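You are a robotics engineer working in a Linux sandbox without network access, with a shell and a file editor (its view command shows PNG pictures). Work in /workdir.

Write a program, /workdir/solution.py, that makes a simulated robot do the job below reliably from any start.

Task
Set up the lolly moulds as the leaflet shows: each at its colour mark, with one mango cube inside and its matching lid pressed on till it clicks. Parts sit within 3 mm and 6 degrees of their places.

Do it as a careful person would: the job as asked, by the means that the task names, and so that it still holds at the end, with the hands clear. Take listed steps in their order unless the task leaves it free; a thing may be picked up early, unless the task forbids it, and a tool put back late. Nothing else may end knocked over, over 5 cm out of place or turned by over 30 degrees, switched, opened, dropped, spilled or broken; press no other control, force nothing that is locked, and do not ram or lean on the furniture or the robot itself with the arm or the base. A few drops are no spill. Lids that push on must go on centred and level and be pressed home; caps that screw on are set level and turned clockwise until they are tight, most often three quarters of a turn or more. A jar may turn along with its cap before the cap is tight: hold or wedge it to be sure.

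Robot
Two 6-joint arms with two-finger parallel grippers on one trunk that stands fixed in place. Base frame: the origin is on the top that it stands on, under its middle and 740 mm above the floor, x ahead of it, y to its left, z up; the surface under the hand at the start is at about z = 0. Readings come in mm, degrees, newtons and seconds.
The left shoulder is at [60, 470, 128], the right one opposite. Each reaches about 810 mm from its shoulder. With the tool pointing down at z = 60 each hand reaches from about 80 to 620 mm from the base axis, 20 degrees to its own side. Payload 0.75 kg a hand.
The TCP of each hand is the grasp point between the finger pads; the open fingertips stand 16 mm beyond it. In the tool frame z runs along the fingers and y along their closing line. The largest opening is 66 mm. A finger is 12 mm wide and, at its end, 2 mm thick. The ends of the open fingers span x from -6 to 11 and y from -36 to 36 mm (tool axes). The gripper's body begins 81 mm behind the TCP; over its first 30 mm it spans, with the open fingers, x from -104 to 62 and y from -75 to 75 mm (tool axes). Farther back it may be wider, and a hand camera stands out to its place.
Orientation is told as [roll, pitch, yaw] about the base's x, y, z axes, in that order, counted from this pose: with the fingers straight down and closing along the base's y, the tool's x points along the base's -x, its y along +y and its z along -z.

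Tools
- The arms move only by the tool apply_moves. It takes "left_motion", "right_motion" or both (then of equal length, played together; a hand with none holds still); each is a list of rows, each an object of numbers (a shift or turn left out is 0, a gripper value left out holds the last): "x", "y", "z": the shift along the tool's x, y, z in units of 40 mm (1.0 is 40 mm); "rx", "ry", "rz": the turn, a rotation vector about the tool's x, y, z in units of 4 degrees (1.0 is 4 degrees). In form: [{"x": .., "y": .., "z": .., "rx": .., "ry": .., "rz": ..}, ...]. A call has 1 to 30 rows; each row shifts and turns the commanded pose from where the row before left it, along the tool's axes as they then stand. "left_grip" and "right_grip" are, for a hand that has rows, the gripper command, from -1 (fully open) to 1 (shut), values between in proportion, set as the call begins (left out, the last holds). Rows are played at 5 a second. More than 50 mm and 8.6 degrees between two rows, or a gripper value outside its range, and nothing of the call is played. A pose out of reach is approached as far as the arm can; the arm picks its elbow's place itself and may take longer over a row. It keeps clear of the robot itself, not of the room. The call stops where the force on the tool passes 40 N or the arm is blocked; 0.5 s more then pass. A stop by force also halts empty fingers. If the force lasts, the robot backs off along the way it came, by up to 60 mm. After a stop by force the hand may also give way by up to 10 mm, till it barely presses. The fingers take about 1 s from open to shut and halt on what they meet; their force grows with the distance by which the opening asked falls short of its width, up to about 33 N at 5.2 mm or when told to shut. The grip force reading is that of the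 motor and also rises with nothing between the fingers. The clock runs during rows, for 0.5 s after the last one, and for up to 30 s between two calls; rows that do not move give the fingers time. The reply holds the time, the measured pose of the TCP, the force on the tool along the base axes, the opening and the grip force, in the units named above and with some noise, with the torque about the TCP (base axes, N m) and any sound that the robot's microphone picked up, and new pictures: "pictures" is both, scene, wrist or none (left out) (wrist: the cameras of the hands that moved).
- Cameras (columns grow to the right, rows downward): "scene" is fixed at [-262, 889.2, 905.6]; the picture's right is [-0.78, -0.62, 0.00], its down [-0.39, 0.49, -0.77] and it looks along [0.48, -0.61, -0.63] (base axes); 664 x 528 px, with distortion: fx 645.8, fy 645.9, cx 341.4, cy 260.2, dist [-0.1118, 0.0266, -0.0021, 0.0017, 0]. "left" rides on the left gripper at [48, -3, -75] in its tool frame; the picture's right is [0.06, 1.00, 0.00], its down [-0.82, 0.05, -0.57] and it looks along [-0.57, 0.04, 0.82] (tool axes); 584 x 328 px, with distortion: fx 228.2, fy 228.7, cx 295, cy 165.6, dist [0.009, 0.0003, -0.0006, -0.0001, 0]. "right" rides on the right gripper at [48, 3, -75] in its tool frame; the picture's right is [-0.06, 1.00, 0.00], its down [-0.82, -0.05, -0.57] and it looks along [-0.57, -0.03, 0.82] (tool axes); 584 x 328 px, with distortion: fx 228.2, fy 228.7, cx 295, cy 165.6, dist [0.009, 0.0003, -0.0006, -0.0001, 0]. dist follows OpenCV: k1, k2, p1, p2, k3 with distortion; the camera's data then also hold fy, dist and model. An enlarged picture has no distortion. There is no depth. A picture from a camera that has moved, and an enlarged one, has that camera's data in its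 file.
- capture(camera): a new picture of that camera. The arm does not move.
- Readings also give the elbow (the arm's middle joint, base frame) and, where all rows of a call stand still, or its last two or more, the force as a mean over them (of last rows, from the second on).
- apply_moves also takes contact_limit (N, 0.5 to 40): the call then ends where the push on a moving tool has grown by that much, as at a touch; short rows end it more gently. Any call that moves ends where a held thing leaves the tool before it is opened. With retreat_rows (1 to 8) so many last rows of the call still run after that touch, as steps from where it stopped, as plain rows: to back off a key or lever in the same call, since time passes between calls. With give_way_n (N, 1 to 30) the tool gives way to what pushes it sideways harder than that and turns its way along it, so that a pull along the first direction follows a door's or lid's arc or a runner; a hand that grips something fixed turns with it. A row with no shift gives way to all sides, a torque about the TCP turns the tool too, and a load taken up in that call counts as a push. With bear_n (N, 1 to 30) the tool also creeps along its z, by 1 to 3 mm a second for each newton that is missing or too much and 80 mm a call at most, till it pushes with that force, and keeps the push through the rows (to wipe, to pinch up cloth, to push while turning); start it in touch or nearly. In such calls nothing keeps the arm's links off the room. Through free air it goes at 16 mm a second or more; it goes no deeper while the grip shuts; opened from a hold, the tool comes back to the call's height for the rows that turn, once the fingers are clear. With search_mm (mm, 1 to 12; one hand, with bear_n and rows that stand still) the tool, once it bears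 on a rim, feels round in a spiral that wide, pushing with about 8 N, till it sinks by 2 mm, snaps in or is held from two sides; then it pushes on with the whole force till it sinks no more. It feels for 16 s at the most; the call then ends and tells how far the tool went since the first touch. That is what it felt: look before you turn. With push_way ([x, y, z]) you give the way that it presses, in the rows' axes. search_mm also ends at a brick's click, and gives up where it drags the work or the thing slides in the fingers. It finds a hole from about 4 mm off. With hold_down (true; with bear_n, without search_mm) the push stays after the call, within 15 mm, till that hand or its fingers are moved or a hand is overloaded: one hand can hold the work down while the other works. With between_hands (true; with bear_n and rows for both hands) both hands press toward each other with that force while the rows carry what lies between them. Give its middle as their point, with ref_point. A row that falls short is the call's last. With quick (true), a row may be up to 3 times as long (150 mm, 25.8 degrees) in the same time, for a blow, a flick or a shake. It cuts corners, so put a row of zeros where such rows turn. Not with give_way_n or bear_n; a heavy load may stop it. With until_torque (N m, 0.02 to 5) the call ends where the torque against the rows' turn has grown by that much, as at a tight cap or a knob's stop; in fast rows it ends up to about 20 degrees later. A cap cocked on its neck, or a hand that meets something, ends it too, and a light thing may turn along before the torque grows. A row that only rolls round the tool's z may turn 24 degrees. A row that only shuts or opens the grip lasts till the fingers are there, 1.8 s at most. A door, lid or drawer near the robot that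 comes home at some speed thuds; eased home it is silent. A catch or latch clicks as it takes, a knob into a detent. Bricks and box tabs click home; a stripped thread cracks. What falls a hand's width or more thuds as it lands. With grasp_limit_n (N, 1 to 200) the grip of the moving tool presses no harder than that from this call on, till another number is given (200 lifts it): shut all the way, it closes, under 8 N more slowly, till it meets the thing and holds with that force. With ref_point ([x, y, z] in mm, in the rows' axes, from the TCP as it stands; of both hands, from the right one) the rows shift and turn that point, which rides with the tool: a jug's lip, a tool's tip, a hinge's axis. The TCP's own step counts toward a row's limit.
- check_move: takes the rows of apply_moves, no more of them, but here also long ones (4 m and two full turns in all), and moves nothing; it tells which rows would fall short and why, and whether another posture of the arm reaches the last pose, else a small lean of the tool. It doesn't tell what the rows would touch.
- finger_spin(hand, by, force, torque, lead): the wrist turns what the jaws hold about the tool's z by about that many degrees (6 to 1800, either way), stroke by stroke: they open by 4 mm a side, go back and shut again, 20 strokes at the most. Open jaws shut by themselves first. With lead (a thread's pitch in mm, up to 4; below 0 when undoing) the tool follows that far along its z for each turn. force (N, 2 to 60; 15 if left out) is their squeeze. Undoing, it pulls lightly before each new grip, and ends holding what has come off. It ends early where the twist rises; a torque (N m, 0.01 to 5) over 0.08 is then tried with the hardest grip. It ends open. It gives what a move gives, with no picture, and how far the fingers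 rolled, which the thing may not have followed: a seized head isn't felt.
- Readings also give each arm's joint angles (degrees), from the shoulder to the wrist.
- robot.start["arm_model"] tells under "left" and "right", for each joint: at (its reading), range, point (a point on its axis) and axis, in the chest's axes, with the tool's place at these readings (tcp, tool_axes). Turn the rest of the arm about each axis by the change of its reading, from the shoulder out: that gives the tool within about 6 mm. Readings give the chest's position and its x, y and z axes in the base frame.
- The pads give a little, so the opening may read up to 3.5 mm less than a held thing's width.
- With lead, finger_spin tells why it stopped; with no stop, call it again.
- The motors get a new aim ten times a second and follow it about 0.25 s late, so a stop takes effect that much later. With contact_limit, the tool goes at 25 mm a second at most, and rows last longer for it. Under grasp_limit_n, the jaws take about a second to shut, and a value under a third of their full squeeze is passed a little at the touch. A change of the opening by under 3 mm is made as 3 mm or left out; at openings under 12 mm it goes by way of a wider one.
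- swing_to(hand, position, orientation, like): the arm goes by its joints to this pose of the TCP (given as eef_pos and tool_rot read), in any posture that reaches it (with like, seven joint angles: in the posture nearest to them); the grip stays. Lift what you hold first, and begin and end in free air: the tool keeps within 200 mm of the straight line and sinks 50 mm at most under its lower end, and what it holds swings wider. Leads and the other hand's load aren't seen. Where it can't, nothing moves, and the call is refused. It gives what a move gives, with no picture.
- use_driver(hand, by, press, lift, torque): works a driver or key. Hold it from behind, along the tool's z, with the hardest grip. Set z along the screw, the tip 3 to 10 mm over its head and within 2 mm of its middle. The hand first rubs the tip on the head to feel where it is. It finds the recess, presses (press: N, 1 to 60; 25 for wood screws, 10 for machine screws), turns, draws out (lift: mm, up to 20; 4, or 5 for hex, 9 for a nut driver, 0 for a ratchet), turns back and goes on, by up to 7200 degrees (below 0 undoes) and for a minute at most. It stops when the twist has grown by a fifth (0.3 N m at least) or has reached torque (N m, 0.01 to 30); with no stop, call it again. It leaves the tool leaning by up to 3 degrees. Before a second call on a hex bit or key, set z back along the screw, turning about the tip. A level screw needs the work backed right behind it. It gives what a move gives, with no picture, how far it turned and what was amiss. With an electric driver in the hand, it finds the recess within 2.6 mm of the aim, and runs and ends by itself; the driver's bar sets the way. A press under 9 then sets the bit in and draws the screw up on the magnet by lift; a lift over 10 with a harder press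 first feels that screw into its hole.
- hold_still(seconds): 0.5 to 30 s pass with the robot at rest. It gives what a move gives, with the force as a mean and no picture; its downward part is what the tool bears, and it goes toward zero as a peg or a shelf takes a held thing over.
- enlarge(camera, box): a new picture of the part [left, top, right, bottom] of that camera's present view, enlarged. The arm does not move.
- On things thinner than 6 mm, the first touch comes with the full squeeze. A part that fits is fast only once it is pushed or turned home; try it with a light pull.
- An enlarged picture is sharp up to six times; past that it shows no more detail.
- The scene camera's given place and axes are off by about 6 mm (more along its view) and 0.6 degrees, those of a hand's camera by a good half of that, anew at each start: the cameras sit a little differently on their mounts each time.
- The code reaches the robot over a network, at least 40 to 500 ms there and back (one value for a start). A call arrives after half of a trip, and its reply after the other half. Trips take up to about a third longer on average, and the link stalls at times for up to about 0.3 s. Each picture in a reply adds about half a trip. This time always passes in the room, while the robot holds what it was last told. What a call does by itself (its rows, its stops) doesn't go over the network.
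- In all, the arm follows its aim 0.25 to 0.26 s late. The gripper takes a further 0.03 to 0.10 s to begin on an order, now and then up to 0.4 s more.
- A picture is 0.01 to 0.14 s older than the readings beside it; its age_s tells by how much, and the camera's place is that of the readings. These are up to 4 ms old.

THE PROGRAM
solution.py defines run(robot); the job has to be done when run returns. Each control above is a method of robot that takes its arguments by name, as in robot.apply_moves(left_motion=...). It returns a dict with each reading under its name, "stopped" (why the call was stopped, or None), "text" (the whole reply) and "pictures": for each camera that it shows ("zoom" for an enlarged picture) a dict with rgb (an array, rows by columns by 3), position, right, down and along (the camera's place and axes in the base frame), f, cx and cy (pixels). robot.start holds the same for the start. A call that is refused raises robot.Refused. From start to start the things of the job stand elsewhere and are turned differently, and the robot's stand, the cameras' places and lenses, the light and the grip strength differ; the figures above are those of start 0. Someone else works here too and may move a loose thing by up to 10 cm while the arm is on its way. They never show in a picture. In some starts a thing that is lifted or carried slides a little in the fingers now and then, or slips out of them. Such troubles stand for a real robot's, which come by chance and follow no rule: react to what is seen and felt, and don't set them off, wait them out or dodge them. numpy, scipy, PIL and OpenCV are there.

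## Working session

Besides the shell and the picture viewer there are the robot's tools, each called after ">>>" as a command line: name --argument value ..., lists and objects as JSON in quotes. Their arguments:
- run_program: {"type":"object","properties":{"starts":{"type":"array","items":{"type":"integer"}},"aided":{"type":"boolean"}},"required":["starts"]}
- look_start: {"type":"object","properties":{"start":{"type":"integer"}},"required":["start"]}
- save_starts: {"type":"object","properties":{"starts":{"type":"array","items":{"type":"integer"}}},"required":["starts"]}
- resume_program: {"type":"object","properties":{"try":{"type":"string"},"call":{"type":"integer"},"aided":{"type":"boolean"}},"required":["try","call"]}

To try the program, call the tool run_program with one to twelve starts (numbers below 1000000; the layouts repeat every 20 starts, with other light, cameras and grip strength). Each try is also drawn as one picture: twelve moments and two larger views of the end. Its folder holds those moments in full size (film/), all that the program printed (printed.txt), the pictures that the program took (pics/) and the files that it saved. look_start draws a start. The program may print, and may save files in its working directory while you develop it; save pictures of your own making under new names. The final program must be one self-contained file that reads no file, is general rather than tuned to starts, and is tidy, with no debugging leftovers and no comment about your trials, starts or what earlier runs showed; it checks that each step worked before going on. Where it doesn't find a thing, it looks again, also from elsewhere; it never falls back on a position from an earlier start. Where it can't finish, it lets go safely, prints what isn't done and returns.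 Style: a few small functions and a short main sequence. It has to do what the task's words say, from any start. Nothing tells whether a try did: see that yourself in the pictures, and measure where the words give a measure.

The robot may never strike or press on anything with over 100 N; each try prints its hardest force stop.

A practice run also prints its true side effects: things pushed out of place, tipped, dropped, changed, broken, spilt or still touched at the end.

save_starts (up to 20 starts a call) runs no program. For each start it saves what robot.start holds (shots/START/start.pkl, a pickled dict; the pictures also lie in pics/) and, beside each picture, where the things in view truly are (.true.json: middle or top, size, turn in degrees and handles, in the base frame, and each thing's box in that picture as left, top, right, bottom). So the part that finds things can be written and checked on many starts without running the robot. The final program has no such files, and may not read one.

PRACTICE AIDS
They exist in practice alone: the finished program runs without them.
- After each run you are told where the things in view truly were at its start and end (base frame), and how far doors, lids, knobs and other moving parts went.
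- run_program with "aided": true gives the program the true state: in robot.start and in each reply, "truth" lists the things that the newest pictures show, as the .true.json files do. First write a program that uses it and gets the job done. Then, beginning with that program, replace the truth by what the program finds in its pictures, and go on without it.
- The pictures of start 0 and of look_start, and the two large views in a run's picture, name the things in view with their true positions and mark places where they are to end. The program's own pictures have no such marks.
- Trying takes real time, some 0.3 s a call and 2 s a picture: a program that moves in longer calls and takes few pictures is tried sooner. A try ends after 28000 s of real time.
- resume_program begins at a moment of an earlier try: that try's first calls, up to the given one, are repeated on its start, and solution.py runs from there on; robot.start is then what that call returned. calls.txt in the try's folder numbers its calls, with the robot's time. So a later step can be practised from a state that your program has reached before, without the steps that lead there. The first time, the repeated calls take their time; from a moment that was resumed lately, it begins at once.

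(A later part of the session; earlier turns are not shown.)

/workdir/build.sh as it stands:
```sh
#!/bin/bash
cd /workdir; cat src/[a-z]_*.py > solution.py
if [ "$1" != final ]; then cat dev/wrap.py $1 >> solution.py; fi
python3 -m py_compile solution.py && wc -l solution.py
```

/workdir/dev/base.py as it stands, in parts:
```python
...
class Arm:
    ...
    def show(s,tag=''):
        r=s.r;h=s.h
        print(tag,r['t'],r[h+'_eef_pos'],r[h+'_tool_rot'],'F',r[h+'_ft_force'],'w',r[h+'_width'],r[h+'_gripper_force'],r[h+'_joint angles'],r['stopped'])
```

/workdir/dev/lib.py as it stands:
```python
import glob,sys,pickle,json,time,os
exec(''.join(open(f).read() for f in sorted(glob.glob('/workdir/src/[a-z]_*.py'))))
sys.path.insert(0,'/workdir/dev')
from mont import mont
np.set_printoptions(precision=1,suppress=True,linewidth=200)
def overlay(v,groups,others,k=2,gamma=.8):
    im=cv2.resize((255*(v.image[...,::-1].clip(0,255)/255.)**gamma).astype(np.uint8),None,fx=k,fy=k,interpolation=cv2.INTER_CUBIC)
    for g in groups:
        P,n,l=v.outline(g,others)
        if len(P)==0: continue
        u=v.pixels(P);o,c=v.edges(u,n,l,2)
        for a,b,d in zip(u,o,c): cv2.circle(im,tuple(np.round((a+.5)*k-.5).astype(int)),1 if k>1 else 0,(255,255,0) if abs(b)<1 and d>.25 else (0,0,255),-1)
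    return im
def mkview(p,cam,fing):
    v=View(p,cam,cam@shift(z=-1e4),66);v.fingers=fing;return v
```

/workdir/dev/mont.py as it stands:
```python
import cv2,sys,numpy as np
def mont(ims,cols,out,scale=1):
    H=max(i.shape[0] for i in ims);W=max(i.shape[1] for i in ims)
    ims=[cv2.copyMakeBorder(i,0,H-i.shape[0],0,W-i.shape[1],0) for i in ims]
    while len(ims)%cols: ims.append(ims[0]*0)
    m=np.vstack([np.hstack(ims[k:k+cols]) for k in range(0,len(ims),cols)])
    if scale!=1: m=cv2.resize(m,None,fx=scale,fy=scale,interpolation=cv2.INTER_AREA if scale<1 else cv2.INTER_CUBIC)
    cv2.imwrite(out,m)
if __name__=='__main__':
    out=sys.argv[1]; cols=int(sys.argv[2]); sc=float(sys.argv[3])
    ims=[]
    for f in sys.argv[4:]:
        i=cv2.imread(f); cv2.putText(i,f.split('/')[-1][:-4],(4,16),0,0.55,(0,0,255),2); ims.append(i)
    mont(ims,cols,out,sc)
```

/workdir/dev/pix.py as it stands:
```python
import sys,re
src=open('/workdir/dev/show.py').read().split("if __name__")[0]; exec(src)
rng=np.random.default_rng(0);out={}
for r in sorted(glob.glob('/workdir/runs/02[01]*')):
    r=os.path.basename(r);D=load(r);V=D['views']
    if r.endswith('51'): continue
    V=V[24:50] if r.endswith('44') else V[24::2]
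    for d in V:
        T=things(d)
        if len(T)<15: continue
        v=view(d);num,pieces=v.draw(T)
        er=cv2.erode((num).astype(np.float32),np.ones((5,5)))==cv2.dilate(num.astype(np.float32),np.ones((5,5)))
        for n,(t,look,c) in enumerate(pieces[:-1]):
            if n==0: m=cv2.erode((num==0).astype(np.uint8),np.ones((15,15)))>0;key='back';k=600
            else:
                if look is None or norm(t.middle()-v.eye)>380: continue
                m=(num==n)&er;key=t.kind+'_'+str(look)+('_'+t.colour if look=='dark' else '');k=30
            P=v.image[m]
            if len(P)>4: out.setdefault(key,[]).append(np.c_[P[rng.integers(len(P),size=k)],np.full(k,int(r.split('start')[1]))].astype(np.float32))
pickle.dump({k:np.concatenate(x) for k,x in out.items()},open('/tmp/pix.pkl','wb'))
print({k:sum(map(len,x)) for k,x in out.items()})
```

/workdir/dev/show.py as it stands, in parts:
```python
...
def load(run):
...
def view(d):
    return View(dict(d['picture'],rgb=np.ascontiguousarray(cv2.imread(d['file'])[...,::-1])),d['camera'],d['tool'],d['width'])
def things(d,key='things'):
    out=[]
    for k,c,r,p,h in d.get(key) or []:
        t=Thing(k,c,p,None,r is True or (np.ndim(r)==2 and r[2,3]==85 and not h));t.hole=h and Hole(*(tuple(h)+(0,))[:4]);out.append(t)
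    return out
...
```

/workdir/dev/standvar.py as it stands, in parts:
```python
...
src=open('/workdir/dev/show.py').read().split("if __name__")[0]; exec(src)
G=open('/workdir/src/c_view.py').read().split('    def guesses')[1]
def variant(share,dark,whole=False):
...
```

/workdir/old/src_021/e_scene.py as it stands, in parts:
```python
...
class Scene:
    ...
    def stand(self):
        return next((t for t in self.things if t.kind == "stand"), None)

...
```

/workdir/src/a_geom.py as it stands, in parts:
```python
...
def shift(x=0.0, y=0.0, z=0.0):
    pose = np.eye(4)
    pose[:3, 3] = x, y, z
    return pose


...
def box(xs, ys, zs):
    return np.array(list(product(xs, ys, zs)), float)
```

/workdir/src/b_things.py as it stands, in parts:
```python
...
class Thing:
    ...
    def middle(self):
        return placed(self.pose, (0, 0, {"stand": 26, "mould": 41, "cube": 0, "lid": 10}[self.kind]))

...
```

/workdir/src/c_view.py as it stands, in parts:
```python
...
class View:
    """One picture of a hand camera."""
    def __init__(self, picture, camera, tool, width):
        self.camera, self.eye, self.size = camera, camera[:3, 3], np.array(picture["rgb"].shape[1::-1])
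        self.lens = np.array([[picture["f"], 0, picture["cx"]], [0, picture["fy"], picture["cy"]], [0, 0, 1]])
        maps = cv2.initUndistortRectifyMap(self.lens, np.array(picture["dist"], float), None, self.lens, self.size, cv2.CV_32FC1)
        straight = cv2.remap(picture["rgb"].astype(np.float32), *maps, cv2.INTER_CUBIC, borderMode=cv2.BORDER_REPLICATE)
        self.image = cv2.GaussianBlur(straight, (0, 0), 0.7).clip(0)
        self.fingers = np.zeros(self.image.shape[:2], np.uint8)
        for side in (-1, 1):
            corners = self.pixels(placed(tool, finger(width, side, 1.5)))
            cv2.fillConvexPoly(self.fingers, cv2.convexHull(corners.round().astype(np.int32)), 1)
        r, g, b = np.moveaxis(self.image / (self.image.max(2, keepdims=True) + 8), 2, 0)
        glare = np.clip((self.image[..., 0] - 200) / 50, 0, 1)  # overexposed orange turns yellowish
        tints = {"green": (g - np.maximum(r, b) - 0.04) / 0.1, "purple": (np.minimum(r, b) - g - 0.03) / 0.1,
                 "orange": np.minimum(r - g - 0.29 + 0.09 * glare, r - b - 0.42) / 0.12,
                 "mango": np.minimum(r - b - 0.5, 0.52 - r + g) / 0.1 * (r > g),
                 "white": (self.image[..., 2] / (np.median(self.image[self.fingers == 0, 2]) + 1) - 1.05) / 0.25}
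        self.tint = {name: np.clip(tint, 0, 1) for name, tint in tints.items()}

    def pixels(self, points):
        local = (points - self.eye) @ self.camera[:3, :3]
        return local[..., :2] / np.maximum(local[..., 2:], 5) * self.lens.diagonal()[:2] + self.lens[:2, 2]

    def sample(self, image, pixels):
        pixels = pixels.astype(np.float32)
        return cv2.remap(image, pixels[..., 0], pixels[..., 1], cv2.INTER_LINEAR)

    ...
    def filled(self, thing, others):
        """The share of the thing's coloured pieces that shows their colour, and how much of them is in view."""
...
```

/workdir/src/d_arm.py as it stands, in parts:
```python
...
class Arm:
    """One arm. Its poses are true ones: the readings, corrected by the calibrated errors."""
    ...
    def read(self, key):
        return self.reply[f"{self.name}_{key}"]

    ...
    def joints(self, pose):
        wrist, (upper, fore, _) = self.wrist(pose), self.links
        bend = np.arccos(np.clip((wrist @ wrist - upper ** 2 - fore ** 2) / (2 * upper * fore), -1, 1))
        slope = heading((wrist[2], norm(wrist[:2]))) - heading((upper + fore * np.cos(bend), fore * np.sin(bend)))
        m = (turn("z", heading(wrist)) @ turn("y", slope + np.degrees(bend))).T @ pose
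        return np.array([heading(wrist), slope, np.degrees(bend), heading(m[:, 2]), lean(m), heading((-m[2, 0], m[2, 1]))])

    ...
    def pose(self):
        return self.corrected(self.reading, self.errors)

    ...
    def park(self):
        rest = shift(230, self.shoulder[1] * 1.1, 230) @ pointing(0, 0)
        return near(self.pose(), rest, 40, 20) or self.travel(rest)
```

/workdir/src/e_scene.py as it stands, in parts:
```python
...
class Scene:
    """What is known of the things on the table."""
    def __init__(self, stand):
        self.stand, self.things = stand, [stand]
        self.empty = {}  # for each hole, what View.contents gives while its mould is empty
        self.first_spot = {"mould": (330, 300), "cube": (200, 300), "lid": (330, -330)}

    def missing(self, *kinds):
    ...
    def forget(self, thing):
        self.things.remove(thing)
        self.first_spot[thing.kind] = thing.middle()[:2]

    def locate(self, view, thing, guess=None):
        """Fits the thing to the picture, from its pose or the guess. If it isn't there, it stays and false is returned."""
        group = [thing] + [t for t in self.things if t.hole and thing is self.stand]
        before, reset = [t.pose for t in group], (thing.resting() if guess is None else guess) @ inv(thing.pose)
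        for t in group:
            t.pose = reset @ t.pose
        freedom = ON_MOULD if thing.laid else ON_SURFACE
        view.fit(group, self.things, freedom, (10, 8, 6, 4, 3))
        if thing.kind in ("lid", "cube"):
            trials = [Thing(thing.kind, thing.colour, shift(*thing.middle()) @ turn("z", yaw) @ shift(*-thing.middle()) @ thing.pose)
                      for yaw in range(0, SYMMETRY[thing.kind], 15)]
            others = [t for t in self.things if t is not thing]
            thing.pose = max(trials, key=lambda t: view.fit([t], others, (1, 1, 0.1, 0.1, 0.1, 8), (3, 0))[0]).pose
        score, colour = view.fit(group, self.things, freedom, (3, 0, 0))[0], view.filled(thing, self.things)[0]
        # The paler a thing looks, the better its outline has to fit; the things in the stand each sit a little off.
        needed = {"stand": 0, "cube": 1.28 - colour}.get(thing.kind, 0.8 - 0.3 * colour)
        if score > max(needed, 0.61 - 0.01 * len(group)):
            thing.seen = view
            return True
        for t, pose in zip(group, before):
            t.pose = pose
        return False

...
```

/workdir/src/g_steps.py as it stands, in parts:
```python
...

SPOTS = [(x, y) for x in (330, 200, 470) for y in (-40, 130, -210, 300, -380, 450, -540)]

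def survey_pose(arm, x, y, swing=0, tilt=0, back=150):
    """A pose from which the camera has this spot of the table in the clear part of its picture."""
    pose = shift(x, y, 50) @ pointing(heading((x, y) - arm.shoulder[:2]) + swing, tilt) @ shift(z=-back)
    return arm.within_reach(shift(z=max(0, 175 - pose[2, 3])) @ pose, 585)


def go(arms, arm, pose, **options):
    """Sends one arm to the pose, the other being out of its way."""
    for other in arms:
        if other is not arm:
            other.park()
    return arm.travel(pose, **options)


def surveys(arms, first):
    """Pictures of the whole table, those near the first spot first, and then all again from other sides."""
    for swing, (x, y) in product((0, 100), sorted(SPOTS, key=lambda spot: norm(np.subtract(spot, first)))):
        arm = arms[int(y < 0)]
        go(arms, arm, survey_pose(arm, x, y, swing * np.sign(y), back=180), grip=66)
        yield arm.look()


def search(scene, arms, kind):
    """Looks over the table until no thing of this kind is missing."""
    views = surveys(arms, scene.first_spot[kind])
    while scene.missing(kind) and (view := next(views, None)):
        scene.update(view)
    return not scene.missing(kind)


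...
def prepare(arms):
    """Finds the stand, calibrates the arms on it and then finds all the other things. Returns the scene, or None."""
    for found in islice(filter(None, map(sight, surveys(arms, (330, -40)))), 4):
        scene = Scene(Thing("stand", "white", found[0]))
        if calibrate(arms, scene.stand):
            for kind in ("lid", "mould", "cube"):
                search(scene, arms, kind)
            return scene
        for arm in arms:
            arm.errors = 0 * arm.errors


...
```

View /tmp/z.png

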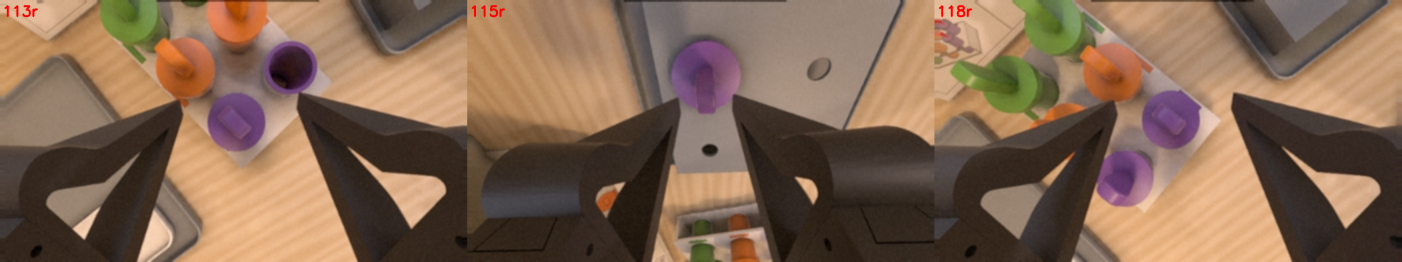

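```bash
cd /workdir; cat > dev/why.py <<'E'
import sys,re
src=open('/workdir/dev/show.py').read().split("if __name__")[0]; exec(src)
ims=[]
for a in sys.argv[1:]:
    r,k,x,y=a.split(',');D=load(r);d=D['views'][int(k)];v=view(d);T=things(d,'before');t=min([t for t in T if t.kind!='stand'],key=lambda t:norm(t.middle()[:2]-(float(x),float(y))))
    sc=Scene(T[0]);sc.things=T;S=[];f=v.fit;b=t.middle()
    def fit(*a,**k): r=f(*a,**k);S.append((r[0],a[0][0].pose));return r
    v.fit=fit;ok=sc.locate(v,t);del v.fit;t.pose=S[-1][1];print(a,t.kind,t.colour,ok,round(S[-1][0],2),np.round(v.filled(t,T),2).tolist(),t.middle()-b)
    ims.append(overlay(v,[[t]],T,1))
mont(ims,3,'/tmp/z.png',.85)
E
python3 dev/why.py 026_start107,27,467,376 026_start122,87,412,-323 026_start167,46,465,215; grep -E "^\[(2[4-9][0-9])\] (update|approach)" runs/026_start167/log.txt | cut -c1-120 | head -5
```

```text
026_start107,27,467,376 mould purple False 0.13 [0.1, 0.94] [1.9 0.2 0.1]
026_start122,87,412,-323 lid purple False 0.51 [0.9, 0.91] [0.6 4.7 1.2]
026_start167,46,465,215 mould orange False 0.1 [0.0, 1.01] [-6.1 -2.   0.3]
[240] update -omould@[465. 215.  44.]
[240] approach (mould H0,35,o,0) -> None
[252] update +omould@[374. 242.  43.]
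[255] approach (mould H-70,35,g,0) -> (left gmould@[464. 296.  45.] <[466.9 293.5  77.7] az-33 t0> <[ 4.  0. 74.] az-0 t
[289] approach (mould H0,35,o,0) -> (left omould@[374. 243.  44.] <[376.  241.4  77.9] az-33 t12> <[ 2.2  0.  74.7] az-0
```

View /tmp/z.png

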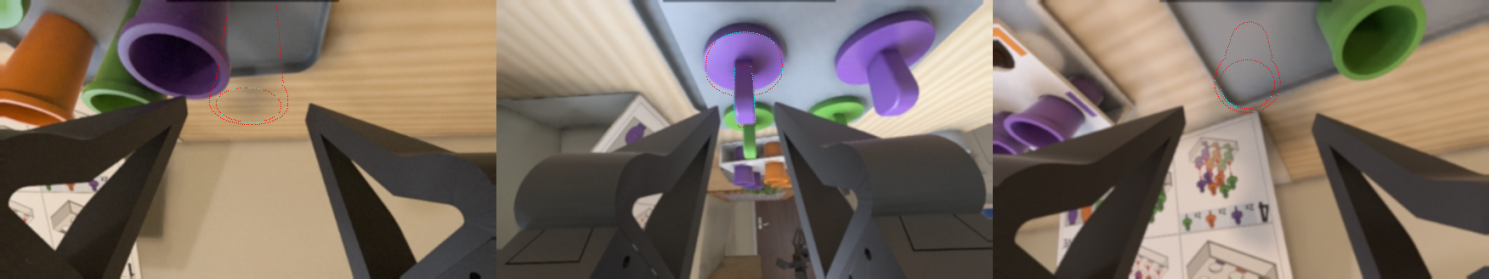

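```bash
cd /workdir; cat > dev/mouldput.py <<'E'
import sys,glob,re,numpy as np,cv2
np.set_printoptions(precision=1,suppress=True,linewidth=200)
S=[]
for r in sorted(glob.glob('/workdir/runs/'+sys.argv[1]+'*')):
    T=[];kind=None
    for l in open(r+'/log.txt'):
        if m:=re.match(r'\[\d+\] approach \((\w+)',l): kind=m[1]
        if m:=re.match(r'\[\d+\] +\w n\d+ d\[(.*?)\] r\[(.*?)\] F\[(.*?)\]',l): T.append(np.array((m[1]+' '+m[3]).split(),float))
        if m:=re.match(r'\[(\d+)\] put \((\w+) <\[(.*)\] az(\S+) t(\S+)> .*-> (\w+)',l):
            if kind=='mould':
                p=np.array(m[3].split(),float)[:2]-(60,470 if m[2]=='left' else -470);a=np.arctan2(p[1],p[0]);R=np.array([[np.cos(a),np.sin(a)],[-np.sin(a),np.cos(a)]])
                T=np.array(T);ok=m[6]=='True';i=len(T)-(4 if ok else 2 if T[-2,2]<47.5 and len(T)>5 else 1)
                S.append((ok,*(R@T[i-1,:2]),T[i-1,2],*(R@T[i,:2]),T[i,2],*(R@T[-1,:2]),float(m[5]),np.linalg.norm(p)))
            T=[]
S=np.array(S);ok=S[:,0]>0;print(len(S),(~ok).sum())
print('ok  ',S[ok,1:].mean(0),S[ok,1:].std(0));print('fail',S[~ok,1:].mean(0),S[~ok,1:].std(0))
print(S[~ok,1:][:30])
E
python3 dev/mouldput.py '02[016]'
```

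```text
230 20
ok   [ -0.2   0.   49.    0.8  -0.   41.9   0.2   0.2  20.3 585.1] [ 0.6  0.6  2.4  1.2  0.8  2.6  0.6  0.9 14.3 65. ]
fail [  0.4  -0.3  48.2   2.7   0.   45.3   5.8   0.2  28.6 618. ] [ 1.8  0.7  4.4  2.3  1.   5.   2.2  1.4 13.5 62.6]
[[  0.2  -0.2  51.7   1.6   1.5  45.1   5.2  -1.8  34.  642.7]
 [ -1.3  -0.8  49.6   1.6   1.1  50.6   1.6   1.1  56.  733.1]
 [ -2.5  -0.3  48.    2.6   0.2  49.1   2.6   0.2  49.  710.9]
 [  0.9  -0.2  44.7   8.1  -0.8  44.8   8.1  -0.8  41.  668.6]
 [  4.2  -2.5  63.7   4.8  -2.1  63.2   4.8  -2.1  34.  649.6]
 [ -0.3  -0.1  50.1   2.7   0.   45.2   8.3   0.1  34.  643.2]
 [ -0.2   0.4  51.4   1.5   0.3  45.7   6.5   1.9  42.  672.9]
 [ -0.2   1.3  48.9   1.3   0.9  46.1   6.1   0.9  41.  671.7]
 [ -0.4   0.1  44.6   1.    0.1  44.4   5.3   1.2  15.  584.6]
 [  1.2  -1.2  42.8   4.8  -0.6  40.4   4.8  -0.6  15.  584.2]
 [  3.7  -1.1  43.    6.5   0.8  40.4   6.5   0.8  33.  640.7]
 [ -0.1   0.   48.9   1.1   0.4  41.9   7.2  -2.1  24.  582.2]
 [  0.1  -0.1  47.4  -0.2   0.9  40.3   9.7  -0.4  34.  453.1]
 [ -0.1   0.1  45.9   3.2   0.6  45.8   6.7  -0.3  24.  613.1]
 [ -0.9  -0.2  50.7   2.6  -0.7  41.4   3.1   1.    0.  534.8]
 [ -0.1   0.4  48.    0.4  -2.4  44.7   7.4   0.5  12.  573.5]
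 [  4.8  -0.7  44.1   7.5  -0.6  43.8   7.5  -0.6  24.  599.2]
 [ -0.3  -0.4  46.6   1.4   0.   42.4   8.4   3.7  12.  546.7]
 [ -0.2  -0.2  46.5   0.6  -0.8  41.2   5.7  -1.   24.  627.2]
 [ -0.8  -0.5  48.3   1.4   1.4  48.7   1.4   1.4  24.  627.6]]
```

```bash
cd /workdir; for r in runs/026*; do echo "${r:9} $(grep -E '\] update' $r/log.txt | grep -oE ' -[a-z]+@\[[^]]*\]' | tr -s ' ' | tr -d '\n' | cut -c1-250) | $(grep -E '\] search' $r/log.txt | cut -d' ' -f3,5 | tr '\n' ' ')"; done; python3 - <<'E'
import pickle
O=pickle.load(open('/tmp/fa0.pkl','rb'))+pickle.load(open('/tmp/fa1.pkl','rb'))
for o in O:
    if o[4]>32 and o[2]>max(.6,1.28-o[3] if o[0]=='cube' else .8-.3*o[3]): print(f'{o[0]} {o[1]} s{o[2]:.2f} c{o[3]:.2f} e{o[4]:.0f} d{o[5]:.0f} {o[6]} {o[7]}')
E
```

```text
start107  -pmould@[467. 376. 44.] | lid 2 mould 3 
start111  -mcube@[245. 126. 16.] -mcube@[287. 127. 16.] | lid 3 mould 2 cube 2 
start122  -plid@[ 412. -323. 57.] | lid 2 mould 3 
start126  | lid 3 mould 2 
start131  | lid 1 mould 2 
start132  | lid 2 mould 3 
start140  | lid 2 mould 3 
start157  -olid@[ 321. -458. 59.] -plid@[ 405. -370. 58.] -glid@[ 395. -268. 59.] -glid@[ 310. -272. 59.] | lid 7 mould 1 cube 1 lid 2 
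start167  -omould@[465. 215. 44.] -plid@[ 413. -341. 59.] | lid 1 mould 3 mould 4 
start173  -mcube@[242. 174. 16.] -mcube@[200. 174. 16.] -mcube@[200. 174. 16.] -mcube@[242. 174. 16.] -mcube@[197. 176. 16.] -mcube@[242. 172. 16.] | lid 3 mould 2 cube 4 cube 47 cube 4 
start44  -mcube@[ 436. -474. 16.] | lid 23 
start51  -glid@[ 418. -366. 60.] | lid 3 mould 2 
cube mango s0.88 c0.42 e394 d503 020_start28 30
lid green s0.72 c0.97 e534 d247 020_start28 31
cube mango s0.79 c0.63 e293 d217 020_start41 91
cube mango s0.76 c0.57 e415 d376 021_start40 18
cube mango s0.71 c0.92 e634 d282 020_start25 24
cube mango s0.87 c0.43 e408 d529 020_start27 22
cube mango s0.67 c0.76 e662 d295 020_start35 23
lid orange s0.65 c0.54 e267 d369 020_start35 24
cube mango s0.88 c0.42 e394 d504 021_start28 30
cube mango s0.71 c0.85 e308 d234 021_start43 113
cube mango s0.67 c0.64 e378 d194 021_start43 129
cube mango s0.87 c0.43 e399 d555 021_start52 22
cube mango s1.00 c0.34 e173 d337 021_start52 75
```

```bash
cd /workdir; grep -E "\] (look|update|search)" runs/026_start44/log.txt | sed -n '22,75p' | grep -B1 -E "update.*(lid|-m)" | grep -v "^--" | tr -s ' ' | cut -c1-170; echo; grep -E "\] (look|update)" runs/026_start173/log.txt | grep -B1 -E "update.*-mcube" | grep -v "^--" | tr -s ' ' | cut -c1-130
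```

```text
[71] look 21 right <[ 326.6 -380.8 229. ] az19 t1>
[71] update +glid@[ 431. -306. 59.] +glid@[ 340. -299. 59.] +olid@[ 327. -459. 60.] +plid@[ 334. -379. 58.] +plid@[ 425. -386. 59.]
[89] look 27 right <[ 327.1 -533.5 229. ] az-15 t1>
[89] update -mcube@[ 436. -474. 16.]
[136] look 42 right <[ 329.7 -376.6 226.2] az-81 t1>
[136] update +olid@[ 417. -467. 59.]

[88] look 26 left <[201.2 300.4 231.2] az-51 t1>
[88] update -mcube@[242. 174. 16.] +omould@[333. 146. 43.] +mcube@[243. 284. 16.] +mcube@[202. 284. 16.] +mcube@[200. 229. 16.] +m
[91] look 27 left <[199.7 129.3 224.9] az-67 t0>
[91] update -mcube@[200. 174. 16.]
[512] look 91 left <[196.9 125.4 221.3] az-67 t1>
[512] update -mcube@[200. 174. 16.]
[532] look 97 left <[199.7 300.7 230.9] az-51 t1>
[532] update -mcube@[242. 174. 16.]
[575] look 110 left <[331.7 129.2 221.1] az48 t1>
[575] update -mcube@[197. 176. 16.]
[635] look 127 left <[194.9 126.9 220.5] az-68 t1>
[635] update -mcube@[242. 172. 16.]
```

```bash
cd /workdir; cat > dev/why.py <<'E'
import sys,re
src=open('/workdir/dev/show.py').read().split("if __name__")[0]; exec(src)
ims=[]
for a in sys.argv[1:]:
    r,k,x,y,*k2=a.split(',');D=load(r);d=D['views'][int(k)];v=view(d);T=things(D['views'][int(k2[0])]) if k2 else things(d,'before');t=min([t for t in T if t.kind!='stand'],key=lambda t:norm(t.middle()[:2]-(float(x),float(y))))
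    sc=Scene(T[0]);sc.things=T;S=[];f=v.fit;b=t.middle();pre=np.round(v.filled(t,T),2).tolist()
    def fit(*a,**k): r=f(*a,**k);S.append((r[0],a[0][0].pose));return r
    v.fit=fit;ok=sc.locate(v,t);del v.fit;t.pose=S[-1][1];print(a,t.kind,t.colour,pre,ok,round(S[-1][0],2),np.round(v.filled(t,T),2).tolist(),t.middle()-b)
    u=v.pixels(t.middle());im=overlay(v,[[t]],T,2,1.);c=cv2.getRectSubPix(im,(300,220),tuple(2*u));ims.append(c)
    print('   rgb',v.sample(v.image,v.pixels(t.middle())[None,None])[0,0].round())
mont(ims,5,'/tmp/z.png',1)
E
python3 dev/why.py 026_start44,21,417,-467,42 026_start44,22,417,-467,42 026_start44,23,417,-467,42 026_start44,27,417,-467,42 026_start44,42,417,-467,42 026_start173,26,242,174 026_start173,27,200,174 026_start173,91,200,174 026_start173,110,197,176 026_start173,127,242,172
```

```text
026_start44,21,417,-467,42 lid orange [0.66, 0.27] True 1.0 [0.68, 0.26] [0.3 0.5 0.6]
   rgb [101.  49.  20.]
026_start44,22,417,-467,42 lid orange [0.0, 0.0] False 0.0 [0.0, 0.0] [-0.  -0.   0.5]
   rgb [0. 0. 0.]
026_start44,23,417,-467,42 lid orange [0.0, 0.0] False 0.0 [0.0, 0.0] [-0.  -0.   0.5]
   rgb [41. 35. 30.]
026_start44,27,417,-467,42 lid orange [0.24, 0.43] True 1.0 [0.25, 0.4] [-0.5  1.7  0.7]
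   rgb [99. 51. 22.]
026_start44,42,417,-467,42 lid orange [0.85, 0.72] True 0.94 [0.85, 0.72] [ 0.  0. -0.]
   rgb [173.  75.  17.]
026_start173,26,242,174 cube mango [0.4, 1.13] False 0.86 [0.39, 1.14] [ 0.8 -0.6  0.1]
   rgb [239. 180. 100.]
026_start173,27,200,174 cube mango [0.25, 1.1] False 0.86 [0.25, 1.12] [ 0.4  0.2 -0. ]
   rgb [254. 221. 112.]
026_start173,91,200,174 cube mango [0.34, 1.09] False 0.9 [0.32, 1.13] [ 0.  -0.5  0. ]
   rgb [254. 212. 107.]
026_start173,110,197,176 cube mango [0.01, 1.06] False 0.92 [0.02, 1.04] [ 2.1 -2.1  0. ]
   rgb [253. 246. 144.]
026_start173,127,242,172 cube mango [0.1, 1.12] False 0.93 [0.11, 1.1] [-0.1  0.9  0.1]
   rgb [255. 252. 135.]
```

View /tmp/z.png

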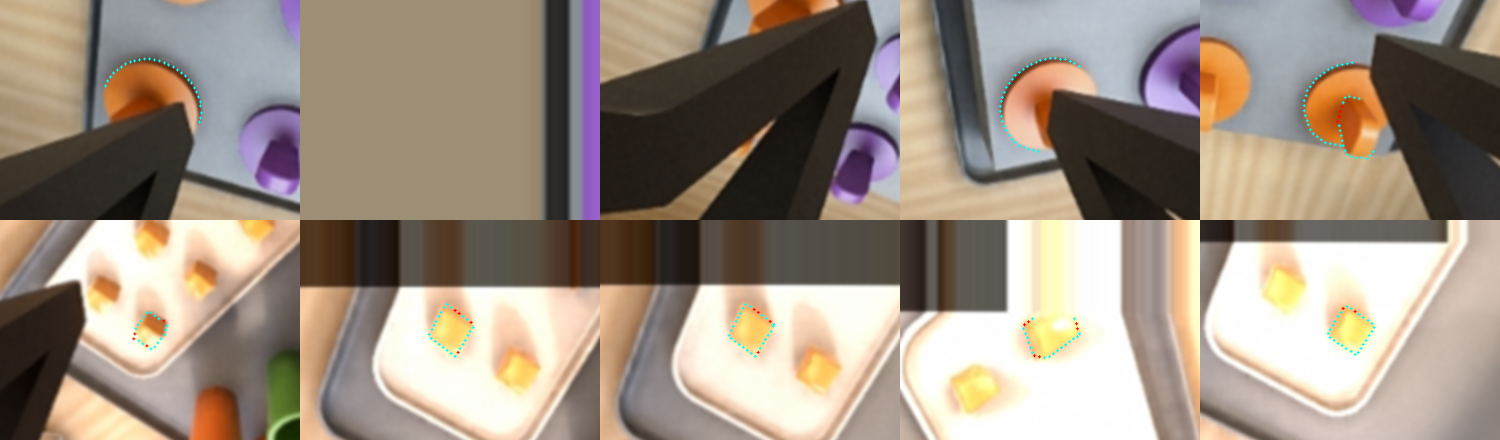

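```bash
cd /workdir; sed -i "s#'/workdir/runs/02\[01\]\*'#'/workdir/runs/02[16]*'#; s#if r.endswith('51'): continue#if r=='021_start51' or r=='021_start44': continue#; s#V=V\[24:50\] if r.endswith('44') else V\[24::2\]#V=V[24:90]#" dev/pix.py; python3 dev/pix.py >/dev/null; cat > dev/tintan.py <<'E'
import pickle,numpy as np
X=pickle.load(open('/tmp/pix.pkl','rb'))
def ch(I): return (I/(I.max(1,keepdims=True)+8)).T
F={'old':lambda r,g,b,I:np.minimum(r-b-.5,.52-r+g)/.1*(r>g),
 'gb27':lambda r,g,b,I:np.minimum(g-b-.27,.52-r+g)/.1*(r>g-.05),
 'gb25':lambda r,g,b,I:np.minimum(g-b-.25,.52-r+g)/.1*(r>g-.05),
 'mix':lambda r,g,b,I:np.minimum((r+2*g)/3-b-.33,.52-r+g)/.1*(r>g-.05),
 'mix2':lambda r,g,b,I:np.minimum((r+g)/2-b-.38,.52-r+g)/.1*(r>g-.05),
 'max':lambda r,g,b,I:np.minimum(np.maximum(r-b-.55,g-b-.29),.52-r+g)/.1*(r>g-.05)}
for n,f in F.items():
    t=lambda P:np.clip(f(*ch(P[:,:3]),P),0,1)
    P=X['cube_mango'];m=t(P).reshape(-1,30).mean(1);by=sorted((round(float(t(P[P[:,3]==s]).mean()),2),int(s)) for s in np.unique(P[:,3]))
    B=X['back'];bb=sorted(((round(float(t(B[B[:,3]==s]).mean()),3),int(s)) for s in np.unique(B[:,3])),reverse=True)
    print(n,np.percentile(m,[1,5,25,50]).round(2),by[:3],'back',bb[:4],'orange',t(X['lid_orange']).mean().round(2),'green',t(X['mould_green']).mean().round(3))
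import importlib;exec(open('/workdir/dev/lib.py').read())
for k in ['mould_orange','lid_orange','mould_green','lid_green','mould_purple','lid_purple']:
    P=X[k];r,g,b=ch(P[:,:3]);gl=np.clip((P[:,0]-200)/50,0,1)
    t=np.clip({"green": (g - np.maximum(r, b) - 0.04) / 0.1, "purple": (np.minimum(r, b) - g - 0.03) / 0.1,"orange": np.minimum(r - g - 0.29 + 0.09*gl, r - b - 0.42) / 0.12}[k.split('_')[1]],0,1)
    print(k,sorted((round(float(t[P[:,3]==s].mean()),2),int(s)) for s in np.unique(P[:,3]))[:4])
E
python3 dev/tintan.py
```

```text
old [0.38 0.66 0.86 0.94] [(0.79, 173), (0.82, 43), (0.83, 52)] back [(0.104, 44), (0.065, 26), (0.036, 131), (0.026, 132)] orange 0.32 green 0.001
gb27 [0.12 0.41 0.66 0.8 ] [(0.67, 173), (0.68, 43), (0.68, 122)] back [(0.024, 44), (0.012, 132), (0.009, 131), (0.009, 26)] orange 0.19 green 0.024
gb25 [0.21 0.51 0.74 0.86] [(0.74, 43), (0.74, 122), (0.75, 173)] back [(0.055, 44), (0.027, 131), (0.027, 26), (0.022, 140)] orange 0.24 green 0.03
mix [0.29 0.64 0.84 0.92] [(0.8, 43), (0.81, 52), (0.82, 26)] back [(0.079, 44), (0.045, 26), (0.032, 131), (0.023, 132)] orange 0.3 green 0.012
mix2 [0.3  0.64 0.84 0.92] [(0.8, 43), (0.81, 52), (0.82, 26)] back [(0.074, 44), (0.037, 26), (0.022, 131), (0.015, 132)] orange 0.3 green 0.007
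max [0.3  0.62 0.82 0.91] [(0.77, 43), (0.77, 52), (0.83, 26)] back [(0.042, 44), (0.014, 26), (0.012, 132), (0.011, 131)] orange 0.3 green 0.019
mould_orange [(0.63, 52), (0.69, 126), (0.72, 122), (0.73, 173)]
lid_orange [(0.03, 52), (0.56, 45), (0.8, 132), (0.87, 44)]
mould_green [(0.74, 131), (0.76, 140), (0.77, 51), (0.79, 44)]
lid_green [(0.39, 157), (0.7, 26), (0.71, 167), (0.75, 107)]
mould_purple [(0.81, 126), (0.82, 132), (0.84, 49), (0.85, 46)]
lid_purple [(0.75, 126), (0.81, 49), (0.82, 173), (0.85, 40)]
```

```bash
cd /workdir; python3 - <<'E'
def sub(f,a,b):
    s=open(f).read();assert s.count(a)==1,(f,a);open(f,'w').write(s.replace(a,b))
sub('src/c_view.py','"mango": np.minimum(r - b - 0.5, 0.52 - r + g) / 0.1 * (r > g),','"mango": np.minimum((r + g) / 2 - b - 0.38, 0.52 - r + g) / 0.1 * (r > g - 0.05),')
sub('src/e_scene.py','''        # The paler a thing looks, the better its outline has to fit; the things in the stand each sit a little off.
        needed = {"stand": 0, "cube": 1.28 - colour}.get(thing.kind, 0.8 - 0.3 * colour)
        if score > max(needed, 0.61 - 0.01 * len(group)):
''','''        if thing is self.stand:
            needed = 0.6 - 0.01 * len(group)  # the things in it each sit a little off
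        else:  # the paler a thing looks, the better its outline has to fit; small shapes also fit by chance
            needed = max(0.6, 1.28 - colour if thing.kind == "cube" and not thing.seen else 0.8 - 0.3 * colour)
        if score > needed:
''')
sub('src/e_scene.py','''        self.first_spot = {"mould": (330, 300), "cube": (200, 300), "lid": (330, -330)}
''','''        self.last_spot = {}  # for each kind, where one was last given up
''')
sub('src/e_scene.py','self.first_spot[thing.kind] =','self.last_spot[thing.kind] =')
sub('src/g_steps.py','views = surveys(arms, scene.first_spot[kind])','views = surveys(arms, scene.last_spot.get(kind, scene.stand.pose[:2, 3]))')
sub('src/g_steps.py','SPOTS = [(x, y) for x in (330, 200, 470) for y in (-40, 130, -210, 300, -380, 450, -540)]','SPOTS = list(product((200, 335, 470), range(-510, 511, 170)))')
sub('src/g_steps.py','surveys(arms, (330, -40))','surveys(arms, np.mean(SPOTS, 0))')
sub('src/g_steps.py','''        arm = arms[int(y < 0)]
        go(arms, arm, survey_pose(arm, x, y, swing * np.sign(y), back=180), grip=66)''','''        arm, side = (arms[0], 1) if y > 0 else (arms[1], -1)
        go(arms, arm, survey_pose(arm, x, y, swing * side, back=180), grip=66)''')
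sub('src/d_arm.py','rest = shift(230, self.shoulder[1] * 1.1, 230)','rest = shift(330, self.shoulder[1] * 1.1, 230)')
E
cat > dev/cover.py <<'E'
exec(open('/workdir/dev/lib.py').read())
class R: start=pickle.load(open('/workdir/shots/0/start.pkl','rb'))
arms=[Arm(R,'left'),Arm(R,'right')];ims=[]
xs,ys=np.arange(120,600,20),np.arange(-660,661,20)
for spots in ([(x, y) for x in (330, 200, 470) for y in (-40, 130, -210, 300, -380, 450, -540)],SPOTS):
  for swings in ((0,),(0,100)):
    C=np.zeros((len(xs),len(ys)));worst=99
    for sw,(x,y) in product(swings,spots):
        arm,side=(arms[0],1) if y>0 else (arms[1],-1);p=survey_pose(arm,x,y,sw*side,back=180)
        q=np.abs(arm.joints(p));worst=min(worst,((175,84,168,175,126,175)-q).min())
        v=View(R.start['pictures'][arm.name],p@arm.mount,p,66);P=box(xs,ys,[45]);ok=norm(P-v.eye,axis=1)<430
        for o in ((0,0,0),(15,0,0),(-15,0,0),(0,15,0),(0,-15,0)):
            u=v.pixels(P+o);ins=((u>5)&(u<v.size-5)).all(1);u=u.clip(0,v.size-1).astype(int);ok&=ins&(v.fingers[u[:,1],u[:,0]]==0)
        C+=ok.reshape(C.shape)
    print(swings,'uncovered',(C==0).mean().round(3),'core min',C[2:-4,5:-8].min(),'joint slack',worst.round())
    ims.append(cv2.resize(cv2.applyColorMap((C[::-1,::-1].clip(0,6)*42).astype(np.uint8),cv2.COLORMAP_TURBO),None,fx=8,fy=8,interpolation=0))
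mont(ims,2,'/tmp/z.png',1)
E
python3 dev/cover.py
```

```text
(0,) uncovered 0.105 core min 0.0 joint slack 20.0
(0, 100) uncovered 0.009 core min 1.0 joint slack 20.0
(0,) uncovered 0.093 core min 0.0 joint slack 20.0
(0, 100) uncovered 0.002 core min 1.0 joint slack 20.0
```

View /tmp/z.png

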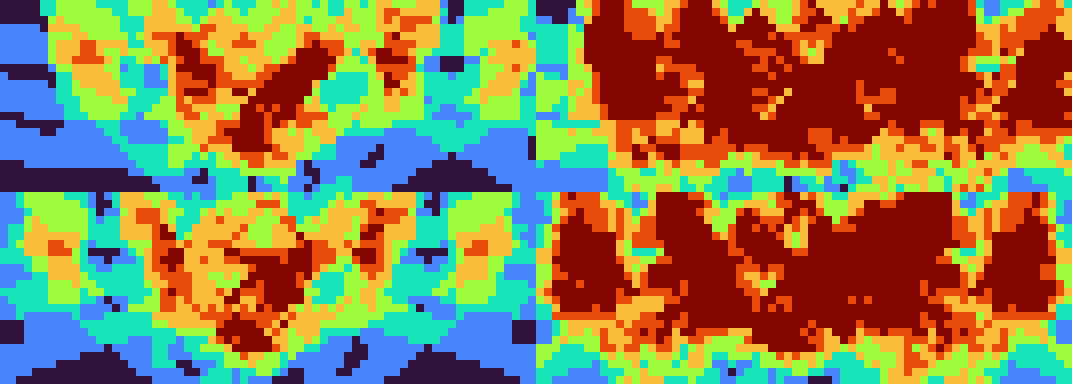

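```bash
cd /workdir; cp -r src old/src_027; ./build.sh; python3 -c "import solution"
```

```text
1139 solution.py
```

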